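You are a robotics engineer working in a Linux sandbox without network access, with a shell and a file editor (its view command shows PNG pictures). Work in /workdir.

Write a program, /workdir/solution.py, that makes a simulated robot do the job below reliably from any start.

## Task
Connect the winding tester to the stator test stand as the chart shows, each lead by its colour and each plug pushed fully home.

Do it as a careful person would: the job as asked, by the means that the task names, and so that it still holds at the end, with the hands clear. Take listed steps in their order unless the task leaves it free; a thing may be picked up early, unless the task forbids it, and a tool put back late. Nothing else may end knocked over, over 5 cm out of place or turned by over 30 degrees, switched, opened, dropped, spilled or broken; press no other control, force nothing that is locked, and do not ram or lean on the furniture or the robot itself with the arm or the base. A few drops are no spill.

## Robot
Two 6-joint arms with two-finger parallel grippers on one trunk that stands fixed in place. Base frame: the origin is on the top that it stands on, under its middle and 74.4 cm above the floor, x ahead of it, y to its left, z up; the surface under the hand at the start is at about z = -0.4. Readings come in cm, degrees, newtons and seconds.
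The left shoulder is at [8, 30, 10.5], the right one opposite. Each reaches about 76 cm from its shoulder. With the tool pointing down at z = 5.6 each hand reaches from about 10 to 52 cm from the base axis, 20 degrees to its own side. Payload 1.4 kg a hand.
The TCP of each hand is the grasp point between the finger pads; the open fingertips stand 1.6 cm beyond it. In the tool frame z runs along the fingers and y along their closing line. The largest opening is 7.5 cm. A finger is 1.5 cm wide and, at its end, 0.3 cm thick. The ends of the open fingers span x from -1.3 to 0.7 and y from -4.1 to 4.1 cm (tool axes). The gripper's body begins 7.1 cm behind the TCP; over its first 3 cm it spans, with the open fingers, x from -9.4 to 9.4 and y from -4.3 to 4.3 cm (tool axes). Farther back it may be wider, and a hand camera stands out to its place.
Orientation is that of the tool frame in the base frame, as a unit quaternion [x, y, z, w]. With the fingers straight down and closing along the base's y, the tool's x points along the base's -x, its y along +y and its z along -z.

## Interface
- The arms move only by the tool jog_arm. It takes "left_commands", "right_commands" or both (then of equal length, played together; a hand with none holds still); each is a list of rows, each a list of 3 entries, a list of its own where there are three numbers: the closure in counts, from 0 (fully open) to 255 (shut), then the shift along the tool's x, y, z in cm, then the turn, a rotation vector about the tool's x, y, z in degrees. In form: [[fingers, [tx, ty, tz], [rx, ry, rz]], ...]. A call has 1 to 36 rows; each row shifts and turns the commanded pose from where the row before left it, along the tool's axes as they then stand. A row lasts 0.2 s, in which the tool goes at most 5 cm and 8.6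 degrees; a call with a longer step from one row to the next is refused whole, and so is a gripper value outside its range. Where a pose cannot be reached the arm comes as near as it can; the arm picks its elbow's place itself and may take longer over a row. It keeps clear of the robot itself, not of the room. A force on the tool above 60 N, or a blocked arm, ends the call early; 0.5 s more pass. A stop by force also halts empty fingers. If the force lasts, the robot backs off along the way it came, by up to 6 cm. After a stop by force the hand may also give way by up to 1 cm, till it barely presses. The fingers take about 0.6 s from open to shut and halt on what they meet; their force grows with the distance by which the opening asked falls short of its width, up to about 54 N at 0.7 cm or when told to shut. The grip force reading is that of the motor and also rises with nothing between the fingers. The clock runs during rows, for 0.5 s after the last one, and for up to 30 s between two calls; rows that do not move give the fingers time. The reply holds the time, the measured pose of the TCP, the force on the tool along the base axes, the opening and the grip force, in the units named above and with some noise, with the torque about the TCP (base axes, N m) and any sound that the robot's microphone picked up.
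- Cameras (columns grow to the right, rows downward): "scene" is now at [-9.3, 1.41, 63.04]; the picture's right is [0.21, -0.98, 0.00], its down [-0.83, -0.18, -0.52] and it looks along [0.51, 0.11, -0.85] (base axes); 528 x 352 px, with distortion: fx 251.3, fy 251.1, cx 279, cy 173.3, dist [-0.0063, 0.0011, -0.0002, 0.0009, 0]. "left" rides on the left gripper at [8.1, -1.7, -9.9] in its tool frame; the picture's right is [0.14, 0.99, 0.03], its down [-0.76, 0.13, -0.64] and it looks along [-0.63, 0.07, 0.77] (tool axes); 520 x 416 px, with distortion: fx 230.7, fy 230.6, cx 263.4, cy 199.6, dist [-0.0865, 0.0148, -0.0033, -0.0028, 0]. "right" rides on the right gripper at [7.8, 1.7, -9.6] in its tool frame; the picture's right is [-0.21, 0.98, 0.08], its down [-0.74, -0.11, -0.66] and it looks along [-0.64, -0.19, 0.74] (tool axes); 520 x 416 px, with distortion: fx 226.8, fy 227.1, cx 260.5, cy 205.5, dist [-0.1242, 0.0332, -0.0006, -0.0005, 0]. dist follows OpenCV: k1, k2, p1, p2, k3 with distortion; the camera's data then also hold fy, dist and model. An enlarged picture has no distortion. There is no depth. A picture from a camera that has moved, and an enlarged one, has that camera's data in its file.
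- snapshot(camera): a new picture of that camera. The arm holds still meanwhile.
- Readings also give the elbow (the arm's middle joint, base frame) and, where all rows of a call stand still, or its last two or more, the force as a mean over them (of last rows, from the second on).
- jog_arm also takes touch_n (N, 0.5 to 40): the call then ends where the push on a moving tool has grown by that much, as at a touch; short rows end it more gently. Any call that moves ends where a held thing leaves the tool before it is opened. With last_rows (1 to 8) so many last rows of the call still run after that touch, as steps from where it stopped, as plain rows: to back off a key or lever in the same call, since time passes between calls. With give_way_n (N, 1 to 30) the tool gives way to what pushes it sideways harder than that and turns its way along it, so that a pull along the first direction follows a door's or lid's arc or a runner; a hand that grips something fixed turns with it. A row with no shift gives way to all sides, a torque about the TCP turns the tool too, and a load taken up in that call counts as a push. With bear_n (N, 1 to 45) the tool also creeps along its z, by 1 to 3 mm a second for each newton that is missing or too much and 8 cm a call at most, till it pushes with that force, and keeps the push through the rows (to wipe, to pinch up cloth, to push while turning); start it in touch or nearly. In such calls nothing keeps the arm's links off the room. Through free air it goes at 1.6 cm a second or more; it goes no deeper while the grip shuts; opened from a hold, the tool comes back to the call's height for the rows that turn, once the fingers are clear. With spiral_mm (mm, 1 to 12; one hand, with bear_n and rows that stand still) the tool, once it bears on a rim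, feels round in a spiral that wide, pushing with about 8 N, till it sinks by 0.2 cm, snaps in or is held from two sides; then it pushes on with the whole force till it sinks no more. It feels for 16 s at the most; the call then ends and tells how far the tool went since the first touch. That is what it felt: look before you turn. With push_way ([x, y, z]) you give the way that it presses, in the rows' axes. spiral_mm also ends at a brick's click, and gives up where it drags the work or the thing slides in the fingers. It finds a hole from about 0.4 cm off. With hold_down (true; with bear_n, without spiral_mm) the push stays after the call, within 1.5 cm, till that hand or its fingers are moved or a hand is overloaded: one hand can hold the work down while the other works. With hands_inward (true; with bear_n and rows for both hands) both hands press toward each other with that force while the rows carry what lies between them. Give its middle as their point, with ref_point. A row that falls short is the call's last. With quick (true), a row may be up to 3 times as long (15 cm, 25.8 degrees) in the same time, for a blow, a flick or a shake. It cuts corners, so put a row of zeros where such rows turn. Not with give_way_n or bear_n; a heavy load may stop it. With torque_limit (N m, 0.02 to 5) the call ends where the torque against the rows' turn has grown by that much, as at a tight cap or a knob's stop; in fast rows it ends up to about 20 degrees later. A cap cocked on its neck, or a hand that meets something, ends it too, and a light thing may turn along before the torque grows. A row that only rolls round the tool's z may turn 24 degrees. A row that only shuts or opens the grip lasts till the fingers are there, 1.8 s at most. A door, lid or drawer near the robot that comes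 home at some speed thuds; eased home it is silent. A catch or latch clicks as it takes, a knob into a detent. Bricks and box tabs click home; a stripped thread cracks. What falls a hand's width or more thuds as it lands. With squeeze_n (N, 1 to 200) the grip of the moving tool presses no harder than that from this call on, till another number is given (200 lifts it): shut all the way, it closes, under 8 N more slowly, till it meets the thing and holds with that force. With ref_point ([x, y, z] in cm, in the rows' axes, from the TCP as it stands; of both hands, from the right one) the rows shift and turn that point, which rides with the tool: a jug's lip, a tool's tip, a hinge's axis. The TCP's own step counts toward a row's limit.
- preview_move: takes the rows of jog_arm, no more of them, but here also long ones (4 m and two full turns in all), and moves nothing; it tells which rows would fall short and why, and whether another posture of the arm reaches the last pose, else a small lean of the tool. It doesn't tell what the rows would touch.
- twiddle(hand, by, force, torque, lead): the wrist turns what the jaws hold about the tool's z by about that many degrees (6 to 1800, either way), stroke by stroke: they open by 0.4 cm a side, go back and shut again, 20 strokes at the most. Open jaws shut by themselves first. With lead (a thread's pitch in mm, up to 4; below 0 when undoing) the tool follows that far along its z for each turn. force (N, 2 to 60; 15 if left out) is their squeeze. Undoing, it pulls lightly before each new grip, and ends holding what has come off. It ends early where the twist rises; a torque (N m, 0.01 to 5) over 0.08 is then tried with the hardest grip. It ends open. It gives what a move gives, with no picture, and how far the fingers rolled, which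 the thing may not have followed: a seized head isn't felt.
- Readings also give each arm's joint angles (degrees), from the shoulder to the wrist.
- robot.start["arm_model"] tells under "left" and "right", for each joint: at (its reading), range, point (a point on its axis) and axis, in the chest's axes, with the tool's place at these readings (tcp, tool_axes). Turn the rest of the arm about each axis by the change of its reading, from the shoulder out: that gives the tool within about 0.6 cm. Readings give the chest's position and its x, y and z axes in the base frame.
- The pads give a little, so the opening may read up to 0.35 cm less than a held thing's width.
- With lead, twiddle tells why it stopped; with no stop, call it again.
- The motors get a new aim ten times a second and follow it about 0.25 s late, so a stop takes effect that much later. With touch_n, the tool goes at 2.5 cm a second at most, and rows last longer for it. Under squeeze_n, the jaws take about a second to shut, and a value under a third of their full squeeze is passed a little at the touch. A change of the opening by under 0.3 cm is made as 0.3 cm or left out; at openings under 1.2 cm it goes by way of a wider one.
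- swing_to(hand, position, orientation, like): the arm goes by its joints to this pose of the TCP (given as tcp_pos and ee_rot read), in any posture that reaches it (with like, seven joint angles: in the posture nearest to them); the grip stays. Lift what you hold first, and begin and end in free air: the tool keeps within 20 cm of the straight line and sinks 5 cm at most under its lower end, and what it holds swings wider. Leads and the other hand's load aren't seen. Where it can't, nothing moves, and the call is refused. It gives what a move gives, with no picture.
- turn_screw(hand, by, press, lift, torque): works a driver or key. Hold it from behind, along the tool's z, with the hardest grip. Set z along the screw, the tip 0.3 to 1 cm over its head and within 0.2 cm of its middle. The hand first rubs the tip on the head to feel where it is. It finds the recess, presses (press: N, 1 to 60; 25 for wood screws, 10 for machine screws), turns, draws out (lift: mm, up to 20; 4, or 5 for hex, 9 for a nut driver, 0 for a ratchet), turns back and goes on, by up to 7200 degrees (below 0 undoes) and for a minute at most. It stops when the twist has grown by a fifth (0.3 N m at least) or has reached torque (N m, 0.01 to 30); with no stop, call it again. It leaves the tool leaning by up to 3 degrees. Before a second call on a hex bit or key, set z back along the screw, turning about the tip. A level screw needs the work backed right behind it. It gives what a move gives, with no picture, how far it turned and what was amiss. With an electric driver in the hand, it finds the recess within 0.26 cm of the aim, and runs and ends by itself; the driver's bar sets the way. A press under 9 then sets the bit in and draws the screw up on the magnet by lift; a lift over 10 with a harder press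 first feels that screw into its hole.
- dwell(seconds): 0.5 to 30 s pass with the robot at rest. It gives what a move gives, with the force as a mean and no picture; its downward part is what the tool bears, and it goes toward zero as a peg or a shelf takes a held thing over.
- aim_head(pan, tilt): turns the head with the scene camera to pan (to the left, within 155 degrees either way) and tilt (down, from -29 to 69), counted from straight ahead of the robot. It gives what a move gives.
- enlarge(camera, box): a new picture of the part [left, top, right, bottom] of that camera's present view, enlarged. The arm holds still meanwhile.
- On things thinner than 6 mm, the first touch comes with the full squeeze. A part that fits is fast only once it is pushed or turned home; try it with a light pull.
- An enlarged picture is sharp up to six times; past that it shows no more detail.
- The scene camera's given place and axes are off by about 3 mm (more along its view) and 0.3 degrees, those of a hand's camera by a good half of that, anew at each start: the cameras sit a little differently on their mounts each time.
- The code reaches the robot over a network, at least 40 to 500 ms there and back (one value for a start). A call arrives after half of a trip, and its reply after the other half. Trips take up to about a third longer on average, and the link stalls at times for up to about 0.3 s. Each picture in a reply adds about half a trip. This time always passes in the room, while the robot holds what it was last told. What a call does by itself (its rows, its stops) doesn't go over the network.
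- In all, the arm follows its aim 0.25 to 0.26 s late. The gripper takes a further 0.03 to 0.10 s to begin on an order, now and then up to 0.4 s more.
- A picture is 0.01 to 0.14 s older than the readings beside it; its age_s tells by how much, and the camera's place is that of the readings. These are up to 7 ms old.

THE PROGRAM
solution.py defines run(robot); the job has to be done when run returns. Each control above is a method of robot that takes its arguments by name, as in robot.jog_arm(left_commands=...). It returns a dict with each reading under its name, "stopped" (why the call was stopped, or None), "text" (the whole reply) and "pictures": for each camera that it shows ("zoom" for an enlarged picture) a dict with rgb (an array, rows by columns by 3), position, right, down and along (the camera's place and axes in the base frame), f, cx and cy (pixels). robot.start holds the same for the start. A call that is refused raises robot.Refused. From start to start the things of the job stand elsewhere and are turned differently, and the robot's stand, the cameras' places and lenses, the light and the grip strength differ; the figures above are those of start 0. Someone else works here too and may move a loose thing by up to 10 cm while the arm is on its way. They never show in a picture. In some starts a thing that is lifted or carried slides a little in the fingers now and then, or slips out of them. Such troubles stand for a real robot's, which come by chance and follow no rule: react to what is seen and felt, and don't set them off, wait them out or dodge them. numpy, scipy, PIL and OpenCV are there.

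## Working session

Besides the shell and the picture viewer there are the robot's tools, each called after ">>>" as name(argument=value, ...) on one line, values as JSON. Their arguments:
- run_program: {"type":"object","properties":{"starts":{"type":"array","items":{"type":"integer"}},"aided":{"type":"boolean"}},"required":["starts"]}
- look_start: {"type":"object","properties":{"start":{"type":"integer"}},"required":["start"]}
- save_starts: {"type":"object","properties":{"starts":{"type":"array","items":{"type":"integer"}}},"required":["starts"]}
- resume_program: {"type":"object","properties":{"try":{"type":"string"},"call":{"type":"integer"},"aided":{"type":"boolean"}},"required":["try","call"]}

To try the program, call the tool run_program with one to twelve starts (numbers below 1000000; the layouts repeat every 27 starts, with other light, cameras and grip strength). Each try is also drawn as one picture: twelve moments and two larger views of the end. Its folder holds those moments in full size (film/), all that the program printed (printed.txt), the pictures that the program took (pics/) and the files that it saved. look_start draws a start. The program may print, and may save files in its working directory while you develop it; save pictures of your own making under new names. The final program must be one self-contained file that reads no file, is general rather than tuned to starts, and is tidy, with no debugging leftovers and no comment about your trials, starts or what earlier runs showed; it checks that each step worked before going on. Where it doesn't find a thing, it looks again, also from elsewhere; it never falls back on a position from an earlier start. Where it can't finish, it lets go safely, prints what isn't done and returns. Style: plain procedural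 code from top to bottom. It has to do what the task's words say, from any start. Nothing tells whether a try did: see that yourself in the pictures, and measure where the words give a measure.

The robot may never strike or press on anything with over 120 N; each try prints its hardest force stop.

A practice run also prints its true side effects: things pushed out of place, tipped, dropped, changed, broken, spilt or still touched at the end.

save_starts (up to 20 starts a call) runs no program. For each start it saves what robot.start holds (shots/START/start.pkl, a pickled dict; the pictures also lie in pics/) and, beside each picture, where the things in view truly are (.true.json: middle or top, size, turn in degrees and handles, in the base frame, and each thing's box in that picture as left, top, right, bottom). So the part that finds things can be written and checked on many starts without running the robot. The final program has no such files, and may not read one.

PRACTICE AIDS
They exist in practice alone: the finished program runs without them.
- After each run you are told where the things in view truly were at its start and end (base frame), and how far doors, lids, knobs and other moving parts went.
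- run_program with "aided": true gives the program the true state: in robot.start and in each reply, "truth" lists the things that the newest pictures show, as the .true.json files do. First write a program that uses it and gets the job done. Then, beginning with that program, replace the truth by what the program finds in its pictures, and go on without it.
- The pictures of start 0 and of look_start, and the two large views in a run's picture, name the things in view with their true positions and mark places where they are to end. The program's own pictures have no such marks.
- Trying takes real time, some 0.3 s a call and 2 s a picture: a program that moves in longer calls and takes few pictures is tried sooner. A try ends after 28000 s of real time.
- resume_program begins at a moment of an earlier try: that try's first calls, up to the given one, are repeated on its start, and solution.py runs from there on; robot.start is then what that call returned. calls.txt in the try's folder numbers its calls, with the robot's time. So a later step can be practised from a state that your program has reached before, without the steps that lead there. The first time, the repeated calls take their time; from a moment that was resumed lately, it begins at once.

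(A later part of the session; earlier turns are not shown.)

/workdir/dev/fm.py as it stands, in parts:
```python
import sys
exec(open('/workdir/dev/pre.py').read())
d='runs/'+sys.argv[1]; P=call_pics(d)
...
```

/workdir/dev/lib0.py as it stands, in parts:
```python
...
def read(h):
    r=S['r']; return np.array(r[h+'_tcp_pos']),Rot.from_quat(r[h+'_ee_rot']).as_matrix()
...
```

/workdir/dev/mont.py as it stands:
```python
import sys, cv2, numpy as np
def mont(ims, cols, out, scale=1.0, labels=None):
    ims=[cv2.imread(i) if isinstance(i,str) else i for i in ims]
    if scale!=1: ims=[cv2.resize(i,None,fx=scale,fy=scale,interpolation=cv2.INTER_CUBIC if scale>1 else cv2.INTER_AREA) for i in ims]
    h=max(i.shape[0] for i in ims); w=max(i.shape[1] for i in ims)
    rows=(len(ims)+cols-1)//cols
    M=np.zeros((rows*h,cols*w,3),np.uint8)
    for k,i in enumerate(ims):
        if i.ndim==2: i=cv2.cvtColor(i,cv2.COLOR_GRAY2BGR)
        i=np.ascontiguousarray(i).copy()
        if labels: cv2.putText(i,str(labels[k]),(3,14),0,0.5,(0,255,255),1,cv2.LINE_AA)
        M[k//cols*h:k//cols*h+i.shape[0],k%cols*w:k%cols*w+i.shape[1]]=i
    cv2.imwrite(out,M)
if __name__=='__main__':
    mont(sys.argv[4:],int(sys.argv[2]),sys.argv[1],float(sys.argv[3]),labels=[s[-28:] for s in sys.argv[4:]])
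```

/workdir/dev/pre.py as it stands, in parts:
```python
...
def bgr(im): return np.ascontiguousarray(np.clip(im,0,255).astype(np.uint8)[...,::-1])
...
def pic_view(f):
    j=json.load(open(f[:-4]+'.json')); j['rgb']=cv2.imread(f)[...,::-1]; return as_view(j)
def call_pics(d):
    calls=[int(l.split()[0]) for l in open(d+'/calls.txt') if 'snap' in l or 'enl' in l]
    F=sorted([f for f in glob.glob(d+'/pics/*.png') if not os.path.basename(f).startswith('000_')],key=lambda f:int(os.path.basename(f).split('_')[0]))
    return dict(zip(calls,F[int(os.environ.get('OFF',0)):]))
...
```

View /workdir/view/m3.png

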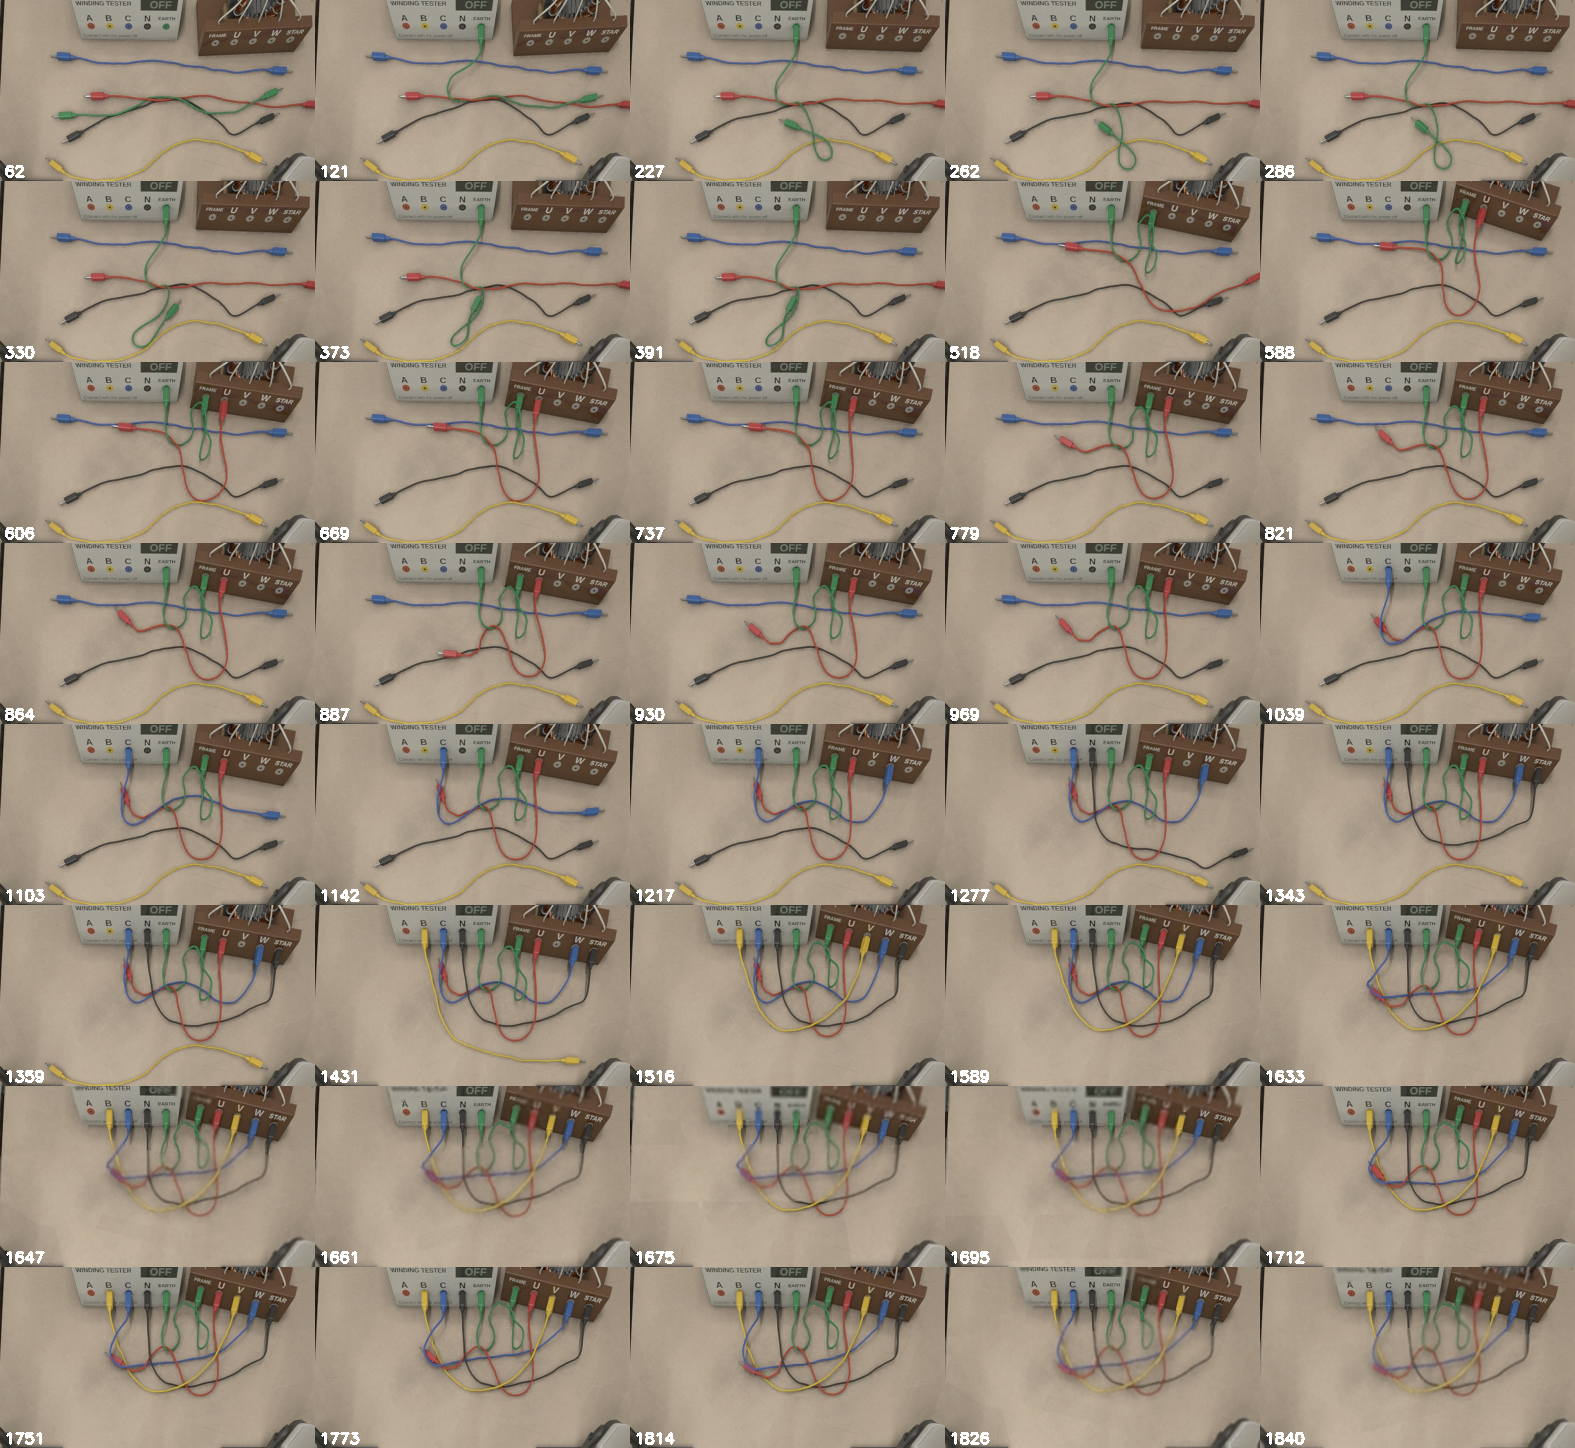

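View /workdir/view/m1.png

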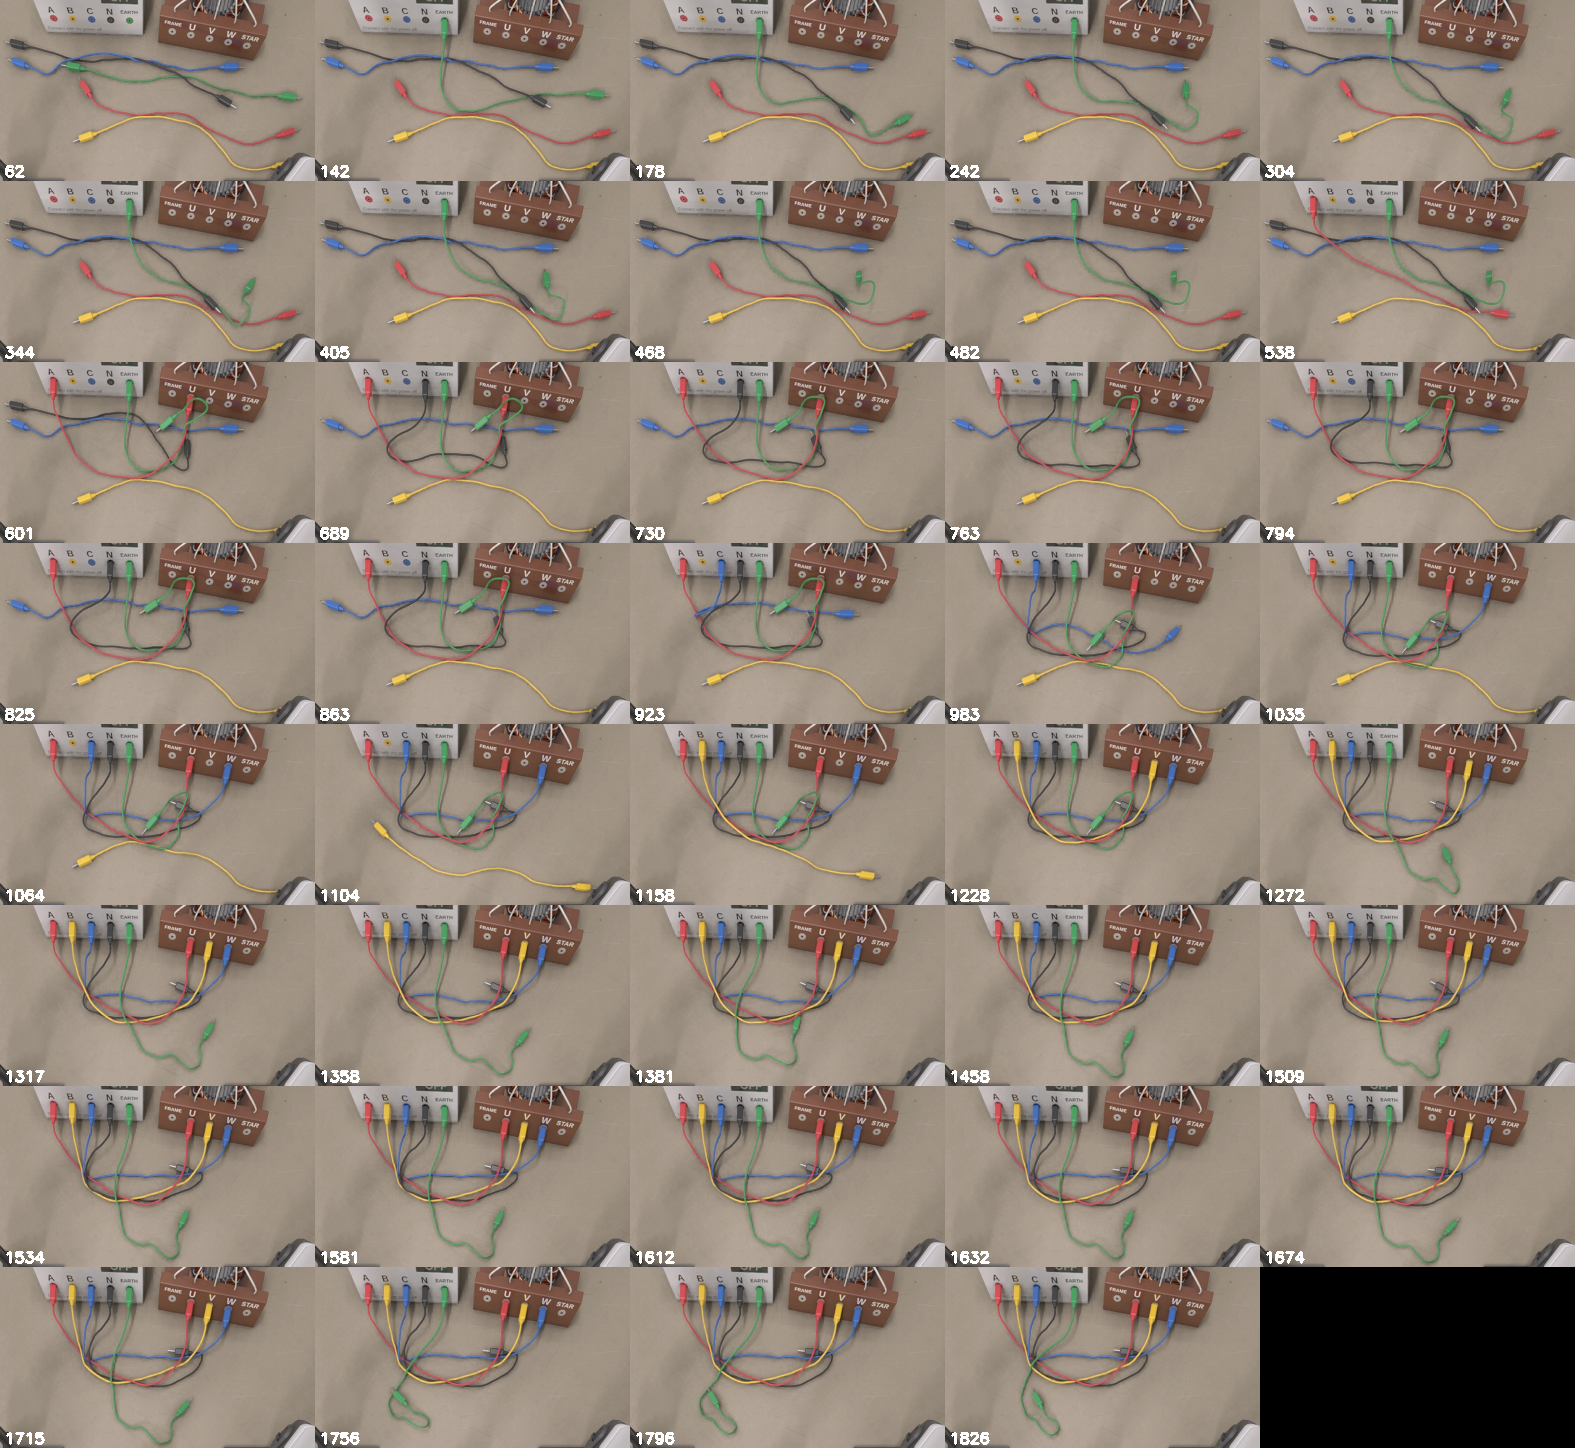

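View /workdir/view/m2.png

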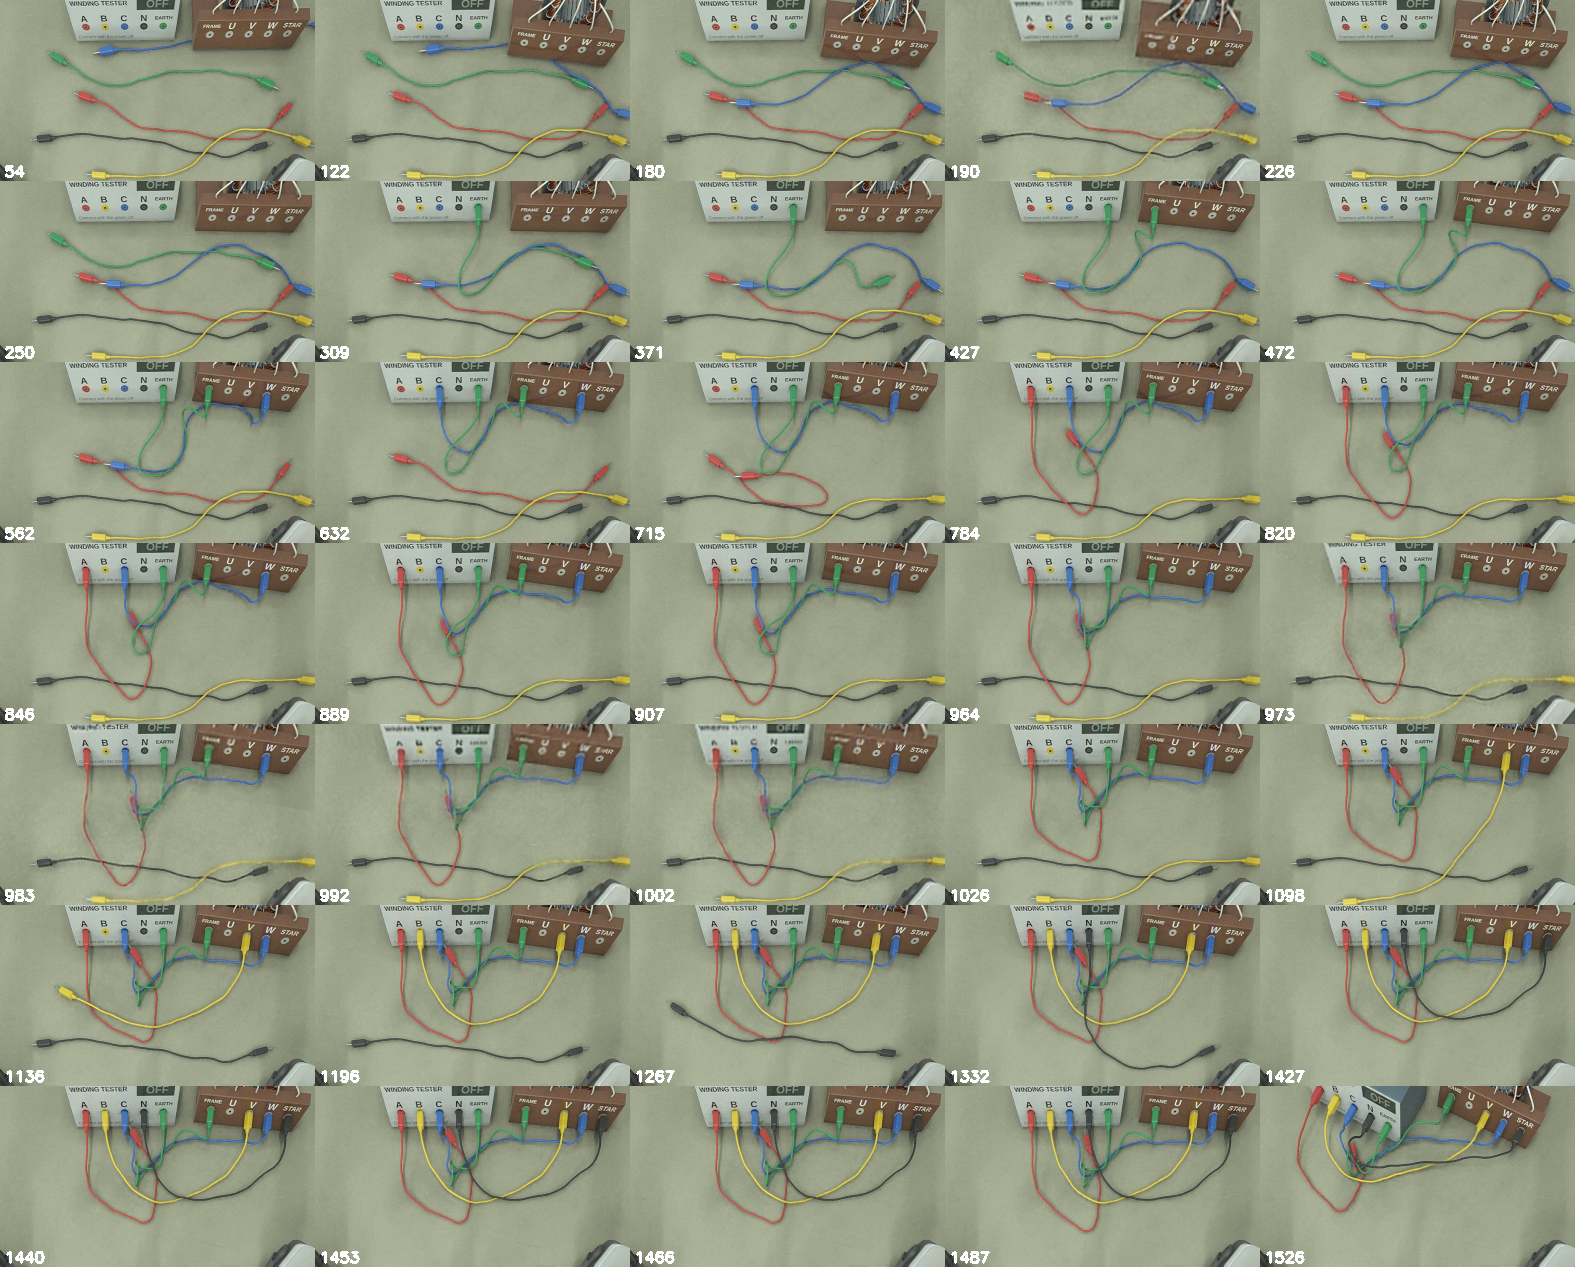

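```bash
cd /workdir; sq(){ d=$1; shift; for r in "$@"; do sed -n "${r}p" runs/$d/calls.txt | awk '{k=substr($4,1,1); if (k=="j") printf "j"; else printf " %s%s ",k,$1}' | sed -E 's/( e[0-9]+ ){6,}/ LOOK/g'; echo; done | cut -c1-260; }; sq 053_start114 738,779 780,821 822,864 888,930 931,969; echo; sq 053_start118 143,178 179,242 243,304 305,344 345,405 406,468 1229,1272 1273,1317 1318,1358 1382,1458 1459,1509 1633,1674; echo; sq 053_start111 633,715
```

```text
 p738 j e740 jjj e744 jjj e748 jjjjjjjjjjjjjjjjjj e767 jjj LOOK
 p780 j e782 jjj e786 j e788 jjjjjjjjjjjjjjjj e805 jjj LOOK
 p822 j e824 jjj e828 jj e831 jjjjjjjjjjjjjjjj e848 jjj LOOK
 p888 j e890 jjj e894 jjj e898 jjjj e903 jjjjjjjjjjjjjjjjjj LOOK
 p931 j e933 jjj e937 j e939 jjjjjjjjjjjjjj e954 jjjjj LOOK

 p143 j e145 jjj e149 jjj e153 jjjjjjjjjjjjjjjj LOOK
 p179 j e181 jjj e185 jjj e189 jjjjjjjjjjjjjjjjj e207 jjjjjjjjjjj e219 jjjjjjjjjjjjjj LOOK
 p243 j e245 jjj e249 jjj e253 jjjjjjjjjjjjjjjjj e271 jjjjjjjjj e281 jjjjjjjjjjjjjj LOOK
 p305 j e307 j e309 jjj e313 jjjjjjjjjjjjjjjj e330 jjjjj LOOK
 p345 j e347 jjj e351 jjj e355 jjjjjjjjjjjjjjjjj e373 jjjjjjjjj e383 jjjjjjjjjjjjj LOOK
 p406 j e408 jjj e412 jjj e416 jjjjjjjjjjjjjjjjj e434 jjjjjjjjjj e445 jjjjjjjjjjjjj LOOK
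 p1229 j e1231 jjj e1235 jjj e1239 jjjjjjjjjjjjjjjjjjjjjjjj LOOK
 p1273 j e1275 jjj e1279 jjj e1283 jjjjjjjjjjjjjjjjjjj e1303 jjjjj LOOK
 p1318 j e1320 jj e1323 jjj e1327 jjjjjjjjjjjjjjjj e1344 jjjjj LOOK
 p1382 j e1384 jjj e1388 jjj e1392 jjjjjjjjjjjjjjjjjjjj e1413 jjjjjjjjjj e1424 jjjjjjjjjjjjjj LOOK
jjjjjjjjjjj LOOK
 p1633 j e1635 jjj e1639 jj e1642 jjjjjjjjjjjjjjjjj e1660 jjjjj LOOK

 p633  p634 j e636 jjj e640 jjj e644 jjjjjjjjjjjj e657  s658 j s660  s661 j s663 j s665 j s667 j s669 j s671 jj s674 j s676 j s678 j s680 j s682 j s684 jjjjjjjjjjjjjjjjjjjjj LOOK
```

```bash
cd /workdir; cat > /tmp/p2.py <<'E'
import sys
exec(open('/workdir/dev/pre.py').read())
T=[]
for a in sys.argv[1:]:
    d,cs=a.split(':'); P=call_pics('runs/'+d)
    for c in map(int,cs.split(',')):
        v=pic_view(P[c]); im=cv2.resize(bgr(255*(v['image']/255)**.6),(260,208),interpolation=cv2.INTER_AREA); cv2.putText(im,d[-3:]+':'+str(c),(4,20),0,.6,(255,255,255),2); T.append(im)
while len(T)%6: T.append(T[0]*0)
cv2.imwrite('/workdir/view/m2.png',np.vstack([np.hstack(T[i:i+6]) for i in range(0,len(T),6)]))
E
python3 /tmp/p2.py 053_start114:748,767,788,805,831,848,898,903,939,954 053_start118:189,207,219,271,281,313,330,373,383,434,445,1283,1303,1327,1344,1413,1424,1642,1660 053_start111:657
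```

```text
(no output)
```

View /workdir/view/m2.png

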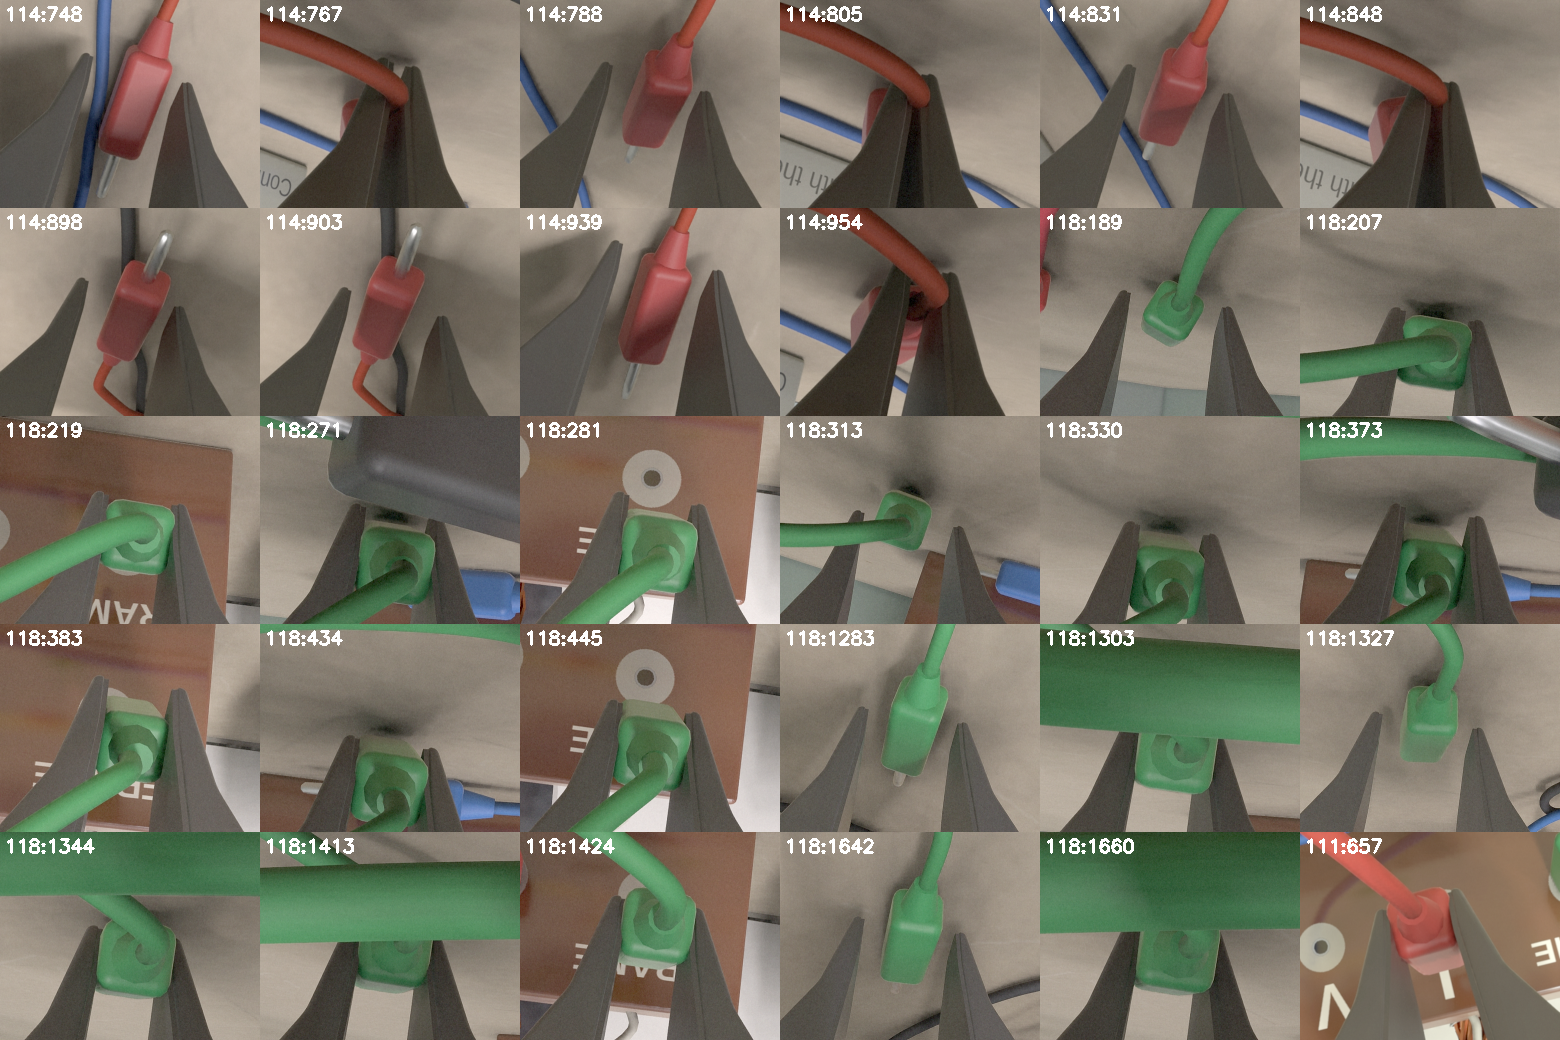

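```bash
cd /workdir; wc -l parts/*.py solution.py; cat parts/60_handling.py
```

```text
   233 parts/10_head.py
   178 parts/20_panels.py
   206 parts/30_plugs.py
   382 parts/40_arms.py
   168 parts/50_looking.py
    85 parts/55_chart.py
   310 parts/60_handling.py
   400 parts/70_plugging.py
   187 parts/80_freeing.py
   243 parts/90_job.py
  2311 solution.py
  4703 total
# ---------------------------------------------------------------- picking up and laying down
# A grip is the tool's pose in the frame of a plug that lies on the bench.

def grip_pose(cell, axes, along=0.0):
    """The grip whose pads lie that far ahead of their place for plugging, with the fingertips clear of the bench."""
    tips = np.array([FINGER_CORNER + [-x, side * (PICK_OPENING / 2 + 0.3), 0]
                     for x in (0, FINGER_SLOPE[1][0]) for side in (-1, 1)]) @ axes.T
    x, _, z = PLUGGING_PAD - axes @ PAD
    height = max(z, 0.05 - tips[:, 2].min())
    return np.array([x + along, -tips[:, 1].mean(), height - PLUG_HALF[2] * cell["scale"]]), axes


def plugging_grip(cell):
    """Leaning back so far that the gripper stays behind the plug's front."""
    return grip_pose(cell, hand_axes(0, PLUGGING_TILT))


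def ease(cell, hand, tools):
    """For each pose of the tool, from 0 to 1, how easily the hand gets there; below 0 if it doesn't."""
    joints, room = solve(cell[hand]["fitted"], tools)
    return np.minimum(np.minimum((room - 3) / 12, (clearance(cell, hand, joints, PICK_OPENING) - 0.3) / 1.5), 1)


def times_tried(cell, hand, tools):
    """For each pose of the tool, how often the hand has gone there for a plug since the last one went home."""
    return np.array([sum(np.linalg.norm(tool[0] - tried[0]) < 3 and np.trace(tool[1].T @ tried[1]) > 2.88
                         for tried in cell[hand]["tried"]) for tool in tools])


def meets_body(cell, hand, tool):
    """Whether the robot would stop the hand short of this pose, to keep it off its own body."""
    arm = cell[hand]
    rows = rows_through(arm, solve(arm["fitted"], [raised(tool, HOVER), shifted(tool, [-0.5, 0, -0.3])])[0])
    text = cell["robot"].preview_move(**{f"{hand}_commands": rows})["text"]
    if "every" not in text: note("preview", text)  #DBG
    return bool(re.search(r"row 2: [^;)]*body", text))


def ready_to_plug(cell, hand, colour, plug):
    """Whether the hand can take the plug with the plugging grip where it lies."""
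    tool = chain(plug, plugging_grip(cell))
    note("ready?", ease(cell, hand, [tool, shifted(tool, HOVER * UP)]), room_round(cell, colour, plug))  #DBG
    return (room_round(cell, colour, plug) > 0.4 and ease(cell, hand, [tool, shifted(tool, HOVER * UP)]).min() > 0.2
            and not times_tried(cell, hand, [tool])[0] and not meets_body(cell, hand, tool))


def choose_grip(cell, hands, colour, plug):
    """Merit, hand and grip of the best way to pick a plug up, rather with the first of the hands; or None."""
    styles = np.array(list(itertools.product((0, 180), (-28, -14, 0, 14, 28, 42), (-24, -12, 0, 12, 24),
                                             (-0.4, 0, 0.3))))
    grips = [grip_pose(cell, hand_axes(flip, tilt, lean), along) for flip, tilt, lean, along in styles]
    tools = [chain(plug, grip) for grip in grips]
    fingers = np.array(list(itertools.product((-0.6, -0.2, 0.2), (-1.5, -1.1, 0, 1.1, 1.5), [0])))
    spots = place(plug, fingers + np.outer(styles[:, 3], [1, 0, 0])[:, None])
    room = sample(room_on_bench(cell, colour), map_pixels(spots))
    merits = 2 * np.minimum(room, 0.4).mean(1) - np.abs(styles - [0, 14, 0, 0.3]) @ [0.008, 0.012, 0.04, 0.2]
    options = []
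    for hand in hands:
        easy = np.minimum(ease(cell, hand, tools), ease(cell, hand, [raised(tool, HOVER) for tool in tools]))
        options += [(merit + each - 1.5 * (hand != hands[0]), hand, grip)
                    for merit, each, grip in zip(merits - times_tried(cell, hand, tools), easy, grips) if each > 0]
    while options:
        merit, hand, grip = max(options, key=lambda option: option[0])
        note("grip", merit, hand, styles[[g is grip for g in grips]])  #DBG
        if not meets_body(cell, hand, chain(plug, grip)):
            return merit, hand, grip
        options = [option for option in options if option[1] != hand or np.trace(option[2][1].T @ grip[1]) < 2.95]
    return None


def raised(tool, height):
    """The tool drawn up from a plug, without brushing it sideways."""
    across = tool[1][:, 1]
    return shifted(tool, height * unit(UP - across[2] * across))


def free_spots(cell, colour, plug):
    """Poses for laying a plug down, as positions and axes, and how awkward each is.

    A plug that is pushed straight back along its cable would throw it into a loop."""
    grid = np.array(list(itertools.product(np.arange(18, 42, 2), np.arange(-42, 43, 2), np.arange(-90, 91, 15))))
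    positions, axes = np.c_[grid[:, :2], np.full(len(grid), plug[0][2])], turn(np.outer(grid[:, 2], UP))
    around = np.array(list(itertools.product(np.arange(-3, 3.1), (-1.2, 0, 1.2), [0])))
    around = positions[:, None] + around @ axes.transpose(0, 2, 1)
    free = np.minimum(sample(room_on_bench(cell, colour), map_pixels(around)), room_at(cell, around) - 2).min(1)
    tail_shifts = positions - 8 * axes[:, :, 0] - place(plug, [-8, 0, 0])
    pulled, straight = tail_shifts @ plug[1][:, 0], np.maximum(axes[:, :, 0] @ plug[1][:, 0], 0)
    cost = (2 * np.maximum(2 - free, 0) ** 2 + 0.008 * np.abs(wrap(grid[:, 2] - heading(plug[1][:, 0])))
            + 0.08 * np.linalg.norm(tail_shifts, axis=1) + 0.1 * np.maximum(pulled, 0)
            + 0.2 * np.maximum(-pulled - 5, 0) * straight)
    for device in cell["devices"].values():
        for other in device["plugged"]:
            anchor = place(socket_pose(device, other, device["pose"]), [-6, 0, 0])
            cost += np.maximum(8 - np.linalg.norm(positions - anchor, axis=1), 0)
            if other == colour:
                span = np.linalg.norm(positions - 4 * axes[:, :, 0] - anchor, axis=1)
                cost += np.maximum(span - 0.82 * CABLE_LENGTH * cell["scale"], 0) ** 2
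    return positions, axes, cost


def choose_spot(cell, hand, spots, taker, grips, spring):
    """The least awkward spot where this hand can lay its plug and the taker can use one of the grips, or None.

    The cable may turn the plug by spring degrees once it is let go."""
    positions, axes, cost = spots
    for part in np.array_split(np.argsort(cost)[:np.sum(cost < cost.min() + 9)], 8):
        poses = list(zip(positions[part], axes[part]))
        if not poses:
            break
        laying = [ease(cell, hand, [shifted(chain(pose, invert(cell[hand]["held"])), rise * UP) for pose in poses])
                  for rise in (0, HOVER)]
        taking = [[ease(cell, taker, [chain(nudge(pose, [0, 0, 0, 0, 0, yaw]), grip) for pose in poses])
                   for yaw in {0, spring}] for grip in grips]
        easy = (np.minimum(np.min(laying, axis=0) + 0.25, np.max(taking, axis=0).min(0))
                - times_tried(cell, taker, [chain(pose, grips[0]) for pose in poses]))
        if easy.max() > 0.4:
            best = np.where(easy > 0.4, cost[part] - easy, np.inf).argmin()
            note("spot", poses[best][0], heading(poses[best][1][:, 0]), cost[part][best], easy[best])  #DBG
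            return poses[best]
    note("!! NO SPOT")  #DBG
    return None


def sight_plug(cell, hand, colour, guess, search):
    """The pose of a lying plug in the hand camera's picture, or None. It may be rolled, or propped up at its tail."""
    view = close_up(cell, hand, guess[0], 6 + 3 * search)
    doubt = [0.4 + search / 2, 0.4 + search / 2, 0.3, 12, 3, 3 + 5 * search]
    found, best, off = None, 0.4, 7.5 * search
    for roll, slope, yaw in ((0, 0, 0), (30, 0, 0), (-30, 0, 0), (0, 0, off), (0, 0, -off), (0, off, 0)):
        propped = shifted(upright(guess), np.radians(slope) * PLUG_HALF[0] * UP)
        lying = nudge(propped, [0, 0, 0, roll_of(guess), slope, 0])
        pose, quality = fit_plug(cell, view, colour, lying, doubt, search, (roll, 0, yaw))
        note("sight", colour, search, roll, slope or yaw, "off", chain(invert(lying), pose)[0], turn_vector(level(guess)[1].T @ pose[1]), quality)  #DBG
        merit = quality - 0.3 * max(abs(pose[0][2] - lying[0][2]) - 0.4, 0) - 0.05 * any((roll, slope, yaw))
        if merit > best:
            if slope: note("!! sloped", search)  #DBG
            found, best = pose, merit
        if best > 0.75:
            break
    return chain(found, HALF_TURN) if found and search > 1 and turned_round(view, colour, found) else found


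def holds_plug(cell, hand, wider=BY_EDGES):
    """Whether the fingers stand as wide as one plug, or at most so much wider."""
    return -0.3 < cell["reply"][f"{hand}_width"] - 2 * PLUG_HALF[1] * cell["scale"] < wider


def record_grip(cell, hand, plug):
    """Records how a plug that lies between the fingers sits in the hand once they have squared it up."""
    position, axes = chain(invert(tool_pose(cell, hand)), plug)
    ahead, left = unit(axes[:, 0] * [1, 0, 1]), np.array([0, np.sign(axes[1, 1]), 0])
    cell[hand]["held"] = position * [1, 0, 1], np.array([ahead, left, np.cross(ahead, left)]).T
    note("rel", place(invert((position, axes)), PAD), np.degrees(np.arcsin(ahead[2])), cell["reply"][hand + "_contact_force"])  #DBG


def feels_plug(cell, hand):
    """Shuts the fingers gently and tells whether they find a plug square between them, and nothing else."""
    set_fingers(cell, hand, 0.0, GENTLE_SQUEEZE)
    note("gentle", cell["reply"][hand + "_width"] - 2 * PLUG_HALF[1] * cell["scale"], cell["reply"][hand + "_grip_force"])  #DBG
    return holds_plug(cell, hand, SQUARELY)


def room_round(cell, colour, plug):
    """How far other leads keep from a lying plug and the places of the fingers beside it."""
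    around = place(plug, list(itertools.product(np.arange(-2, 2.1, 0.5), np.arange(-1.5, 1.6, 0.5), [0])))
    return sample(room_on_bench(cell, colour), map_pixels(around)).min()


def midway(arm):
    """How far along the tool's y the hand's camera sees the middle between the fingers."""
    return np.median(arm["middles"] or [0.0])


def tool_on(cell, hand, plug, planned, grip):
    """The tool's pose for a grip. As far as the arm can, it follows the plug's slope and most of its roll."""
    lean = np.degrees(np.arctan(grip[1][2, 1] / grip[1][1, 1]))
    askew = roll_of(plug) and wrap(4 * (roll_of(plug) - lean)) / 4
    roll = np.sign(askew) * np.clip(abs(askew) - 8, 0, 24)
    poses = [shifted(nudge(upright(plug), [0, 0, 0, each, 0, 0]), 0.012 * abs(each) * UP)
             for each in (roll, roll / 2, 0)]
    tools = [nudge(chain(pose, grip), [0, -midway(cell[hand]), 0, 0, 0, 0]) for pose in poses + [(plug[0], planned[1])]]
    if roll: note("!! rolled", round(roll_of(plug)), round(roll), np.r_[ease(cell, hand, tools[:3]) > 0, True].argmax())  #DBG
    return tools[np.r_[ease(cell, hand, tools[:3]) > 0, True].argmax()]


def grasp(cell, hand, colour, guess, planned, grip):
    """From close by, brings the fingers round a plug and shuts them. Tells where it lies, or None if they missed it.

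    Among other leads they go gently, and higher up if they seem to have caught a cable with the plug."""
    arm = cell[hand]
    plug = sight_plug(cell, hand, colour, guess, 0.8) or guess
    crowded = room_round(cell, colour, plug) < 0.3
    for rise in (0.0, 0.4):
        around = raised(tool_on(cell, hand, plug, planned, grip), rise - arm["lower"])
        if not glide(cell, hand, around, 0.7, within=0.12) or held_back(cell, hand):
            return None
        plug = sight_plug(cell, hand, colour, plug, 0.5) or plug
        if rise or not crowded or feels_plug(cell, hand) or cell["reply"][f"{hand}_width"] < 1.0:
            break
        note("!! wide", round(cell["reply"][hand + "_width"] - 2 * PLUG_HALF[1] * cell["scale"], 2))  #DBG
        set_fingers(cell, hand, PICK_OPENING)
    record_grip(cell, hand, plug)
    set_fingers(cell, hand, 0.0, FIRM_SQUEEZE if crowded else FULL_SQUEEZE)
    if not holds_plug(cell, hand, WITH_CABLE if crowded else BY_EDGES):
        note("TAKE FAILED", cell["reply"][hand + "_width"])  #DBG
        snapshot(cell, hand)  #DBG
        arm["held"] = None
    return arm["held"] and upright(plug)


def take(cell, hand, colour, planned, grip):
    """Goes to a plug and grips it. Tells where it lies, or None if it isn't in the hand."""
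    arm = cell[hand]
    arm["tried"].append(chain(planned, grip))
    arm["opening"] = PICK_OPENING + 1.0
    if not travel(cell, hand, raised(chain(planned, grip), HOVER)):
        return None
    plug = sight_plug(cell, hand, colour, planned, 2.0)
    if plug and plug[1][:, 0] @ planned[1][:, 0] < 0:
        note("!! reversed")  #DBG
        planned, grip = chain(planned, HALF_TURN), chain(HALF_TURN, grip)
    if not plug or not glide(cell, hand, raised(tool_on(cell, hand, plug, planned, grip), 2.4), within=0.15):
        note("TAKE FAILED", "unseen")  #DBG
        return None
    arm["opening"] = PICK_OPENING
    return grasp(cell, hand, colour, plug, planned, grip)


def mind_empty_grip(cell, hand):
    """Fingers that have come up empty reach lower the next time."""
    if cell["reply"][f"{hand}_width"] < 0.2:
        cell[hand]["lower"] = min(cell[hand]["lower"] + 0.3, 0.6)


def slip_out(cell, hand, colour, plug):
    """Draws a gripped plug lengthwise from under any cable that lies across it."""
    along = np.arange(-4.0, 3.6, 0.2)
    crossed = along[sample(room_on_bench(cell, colour), map_pixels(place(plug, np.outer(along, [1, 0, 0])))) < 0.3]
    if len(crossed):
        tool = tool_pose(cell, hand)
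        fingers = place(invert(plug), place(tool, FINGER_CORNER * UP))[0]
        way = crossed[crossed > fingers].min() - 5.5 if crossed.max() > fingers else crossed.max() + 6.0
        note("!! slip", round(way, 1))  #DBG
        goal = shifted(tool, plug[1] @ [way, 0, 0.3])
        if ease(cell, hand, [goal])[0] > 0:
            glide(cell, hand, goal)


def lift(cell, hand):
    """Draws the gripped plug up from the bench and takes a full grip. False if it isn't in the hand then."""
    risen = glide(cell, hand, raised(tool_pose(cell, hand), HOVER))
    return risen and set_fingers(cell, hand, 0.0) and holds_plug(cell, hand)


def set_down(cell, hand, spot):
    """Carries the plug to a spot on the bench and keeps hold of it."""
    goal = chain(spot, invert(cell[hand]["held"]))
    return (travel(cell, hand, shifted(goal, HOVER * UP), 2.5) and glide(cell, hand, goal, 1.0)
            and holds_plug(cell, hand))


def tip_back(cell, hand, colour):
    """Changes to the plugging grip: the lightly shut pads turn on the plug, then part a little to let it lie flat."""
    arm, tool = cell[hand], tool_pose(cell, hand)
    plug = level(chain(tool, arm["held"]))
    tilt = np.degrees(np.arcsin(tool[1][:, 2] @ plug[1][:, 0]))
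    pad = np.r_[place(tool, PAD)[:2], cell["table"] + PLUGGING_PAD[2]]
    turned = [plug[1] @ hand_axes(0, each) for each in np.linspace(tilt, PLUGGING_TILT, 5)]
    path, room = solve(arm["fitted"], [(pad - axes @ PAD, axes) for axes in turned])
    if room[-1] < 0:
        return False
    path = path[room >= 0]
    ways = np.clip(np.diff(path, axis=0, prepend=path[:1]) / 0.3, -1, 1)
    aims = [strained(arm, joints, PAD, plug[1] @ [1.0, 0, -4], way) for joints, way in zip(path, ways)]
    tipped = jog(cell, hand, 3 * [arm["aim"]], squeeze_n=1) and drive(cell, hand, aims, 1.2, rest=1)
    note("pivot", tilt, room.min(), "pad", (place(tool_pose(cell, hand), PAD) - pad) @ plug[1], "grip", cell["reply"][hand + "_grip_force"], cell["reply"][hand + "_width"])  #DBG
    relax(cell, hand)
    set_fingers(cell, hand, cell["reply"][f"{hand}_width"] + 0.25)
    note("parted", arm["opening"], cell["reply"][hand + "_width"], cell["reply"][hand + "_grip_force"])  #DBG
    set_fingers(cell, hand, 0.0)
    along = place(invert(arm["held"]), PAD)[0]
    middle = np.r_[place(tool_pose(cell, hand), PAD)[:2], lying_height(cell)] - along * plug[1][:, 0]
    record_grip(cell, hand, (middle, plug[1]))
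    return tipped and measure_held(cell, hand, colour)


def lay_ready(cell, hand, spots, taker, spring):
    """Carries the plug to one of the spots from which the taker can plug it in. False if it didn't get there."""
    spot = choose_spot(cell, hand, spots, taker, [plugging_grip(cell), grip_pose(cell, hand_axes(0, 14))], spring)
    note("!! laid")  #DBG
    return spot and set_down(cell, hand, spot)


def let_go(cell, hand):
    """Lays whatever the hand holds on the bench below it, opens the fingers and draws them up."""
    arm = cell[hand]
    if arm["held"] and cell["reply"][f"{hand}_width"] > 0.5:
        plug = chain(tool_pose(cell, hand), arm["held"])
        backs = np.outer(np.arange(12), [-1, 0, 0])
        below = plug[0] * [1, 1, 0] + (lying_height(cell) + 0.3) * UP + backs
        best = np.minimum(room_at(cell, below), 7).argmax()
        glide(cell, hand, shifted(tool_pose(cell, hand), backs[best]))
        glide(cell, hand, shifted(tool_pose(cell, hand), (below[best] - plug[0]) * UP), 1.0)
    if arm["opening"] < PICK_OPENING:
        set_fingers(cell, hand, PICK_OPENING)
    arm["held"] = None
    if tool_pose(cell, hand)[0][2] < cell["table"] + HOVER:
        glide(cell, hand, raised(tool_pose(cell, hand), HOVER))
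```

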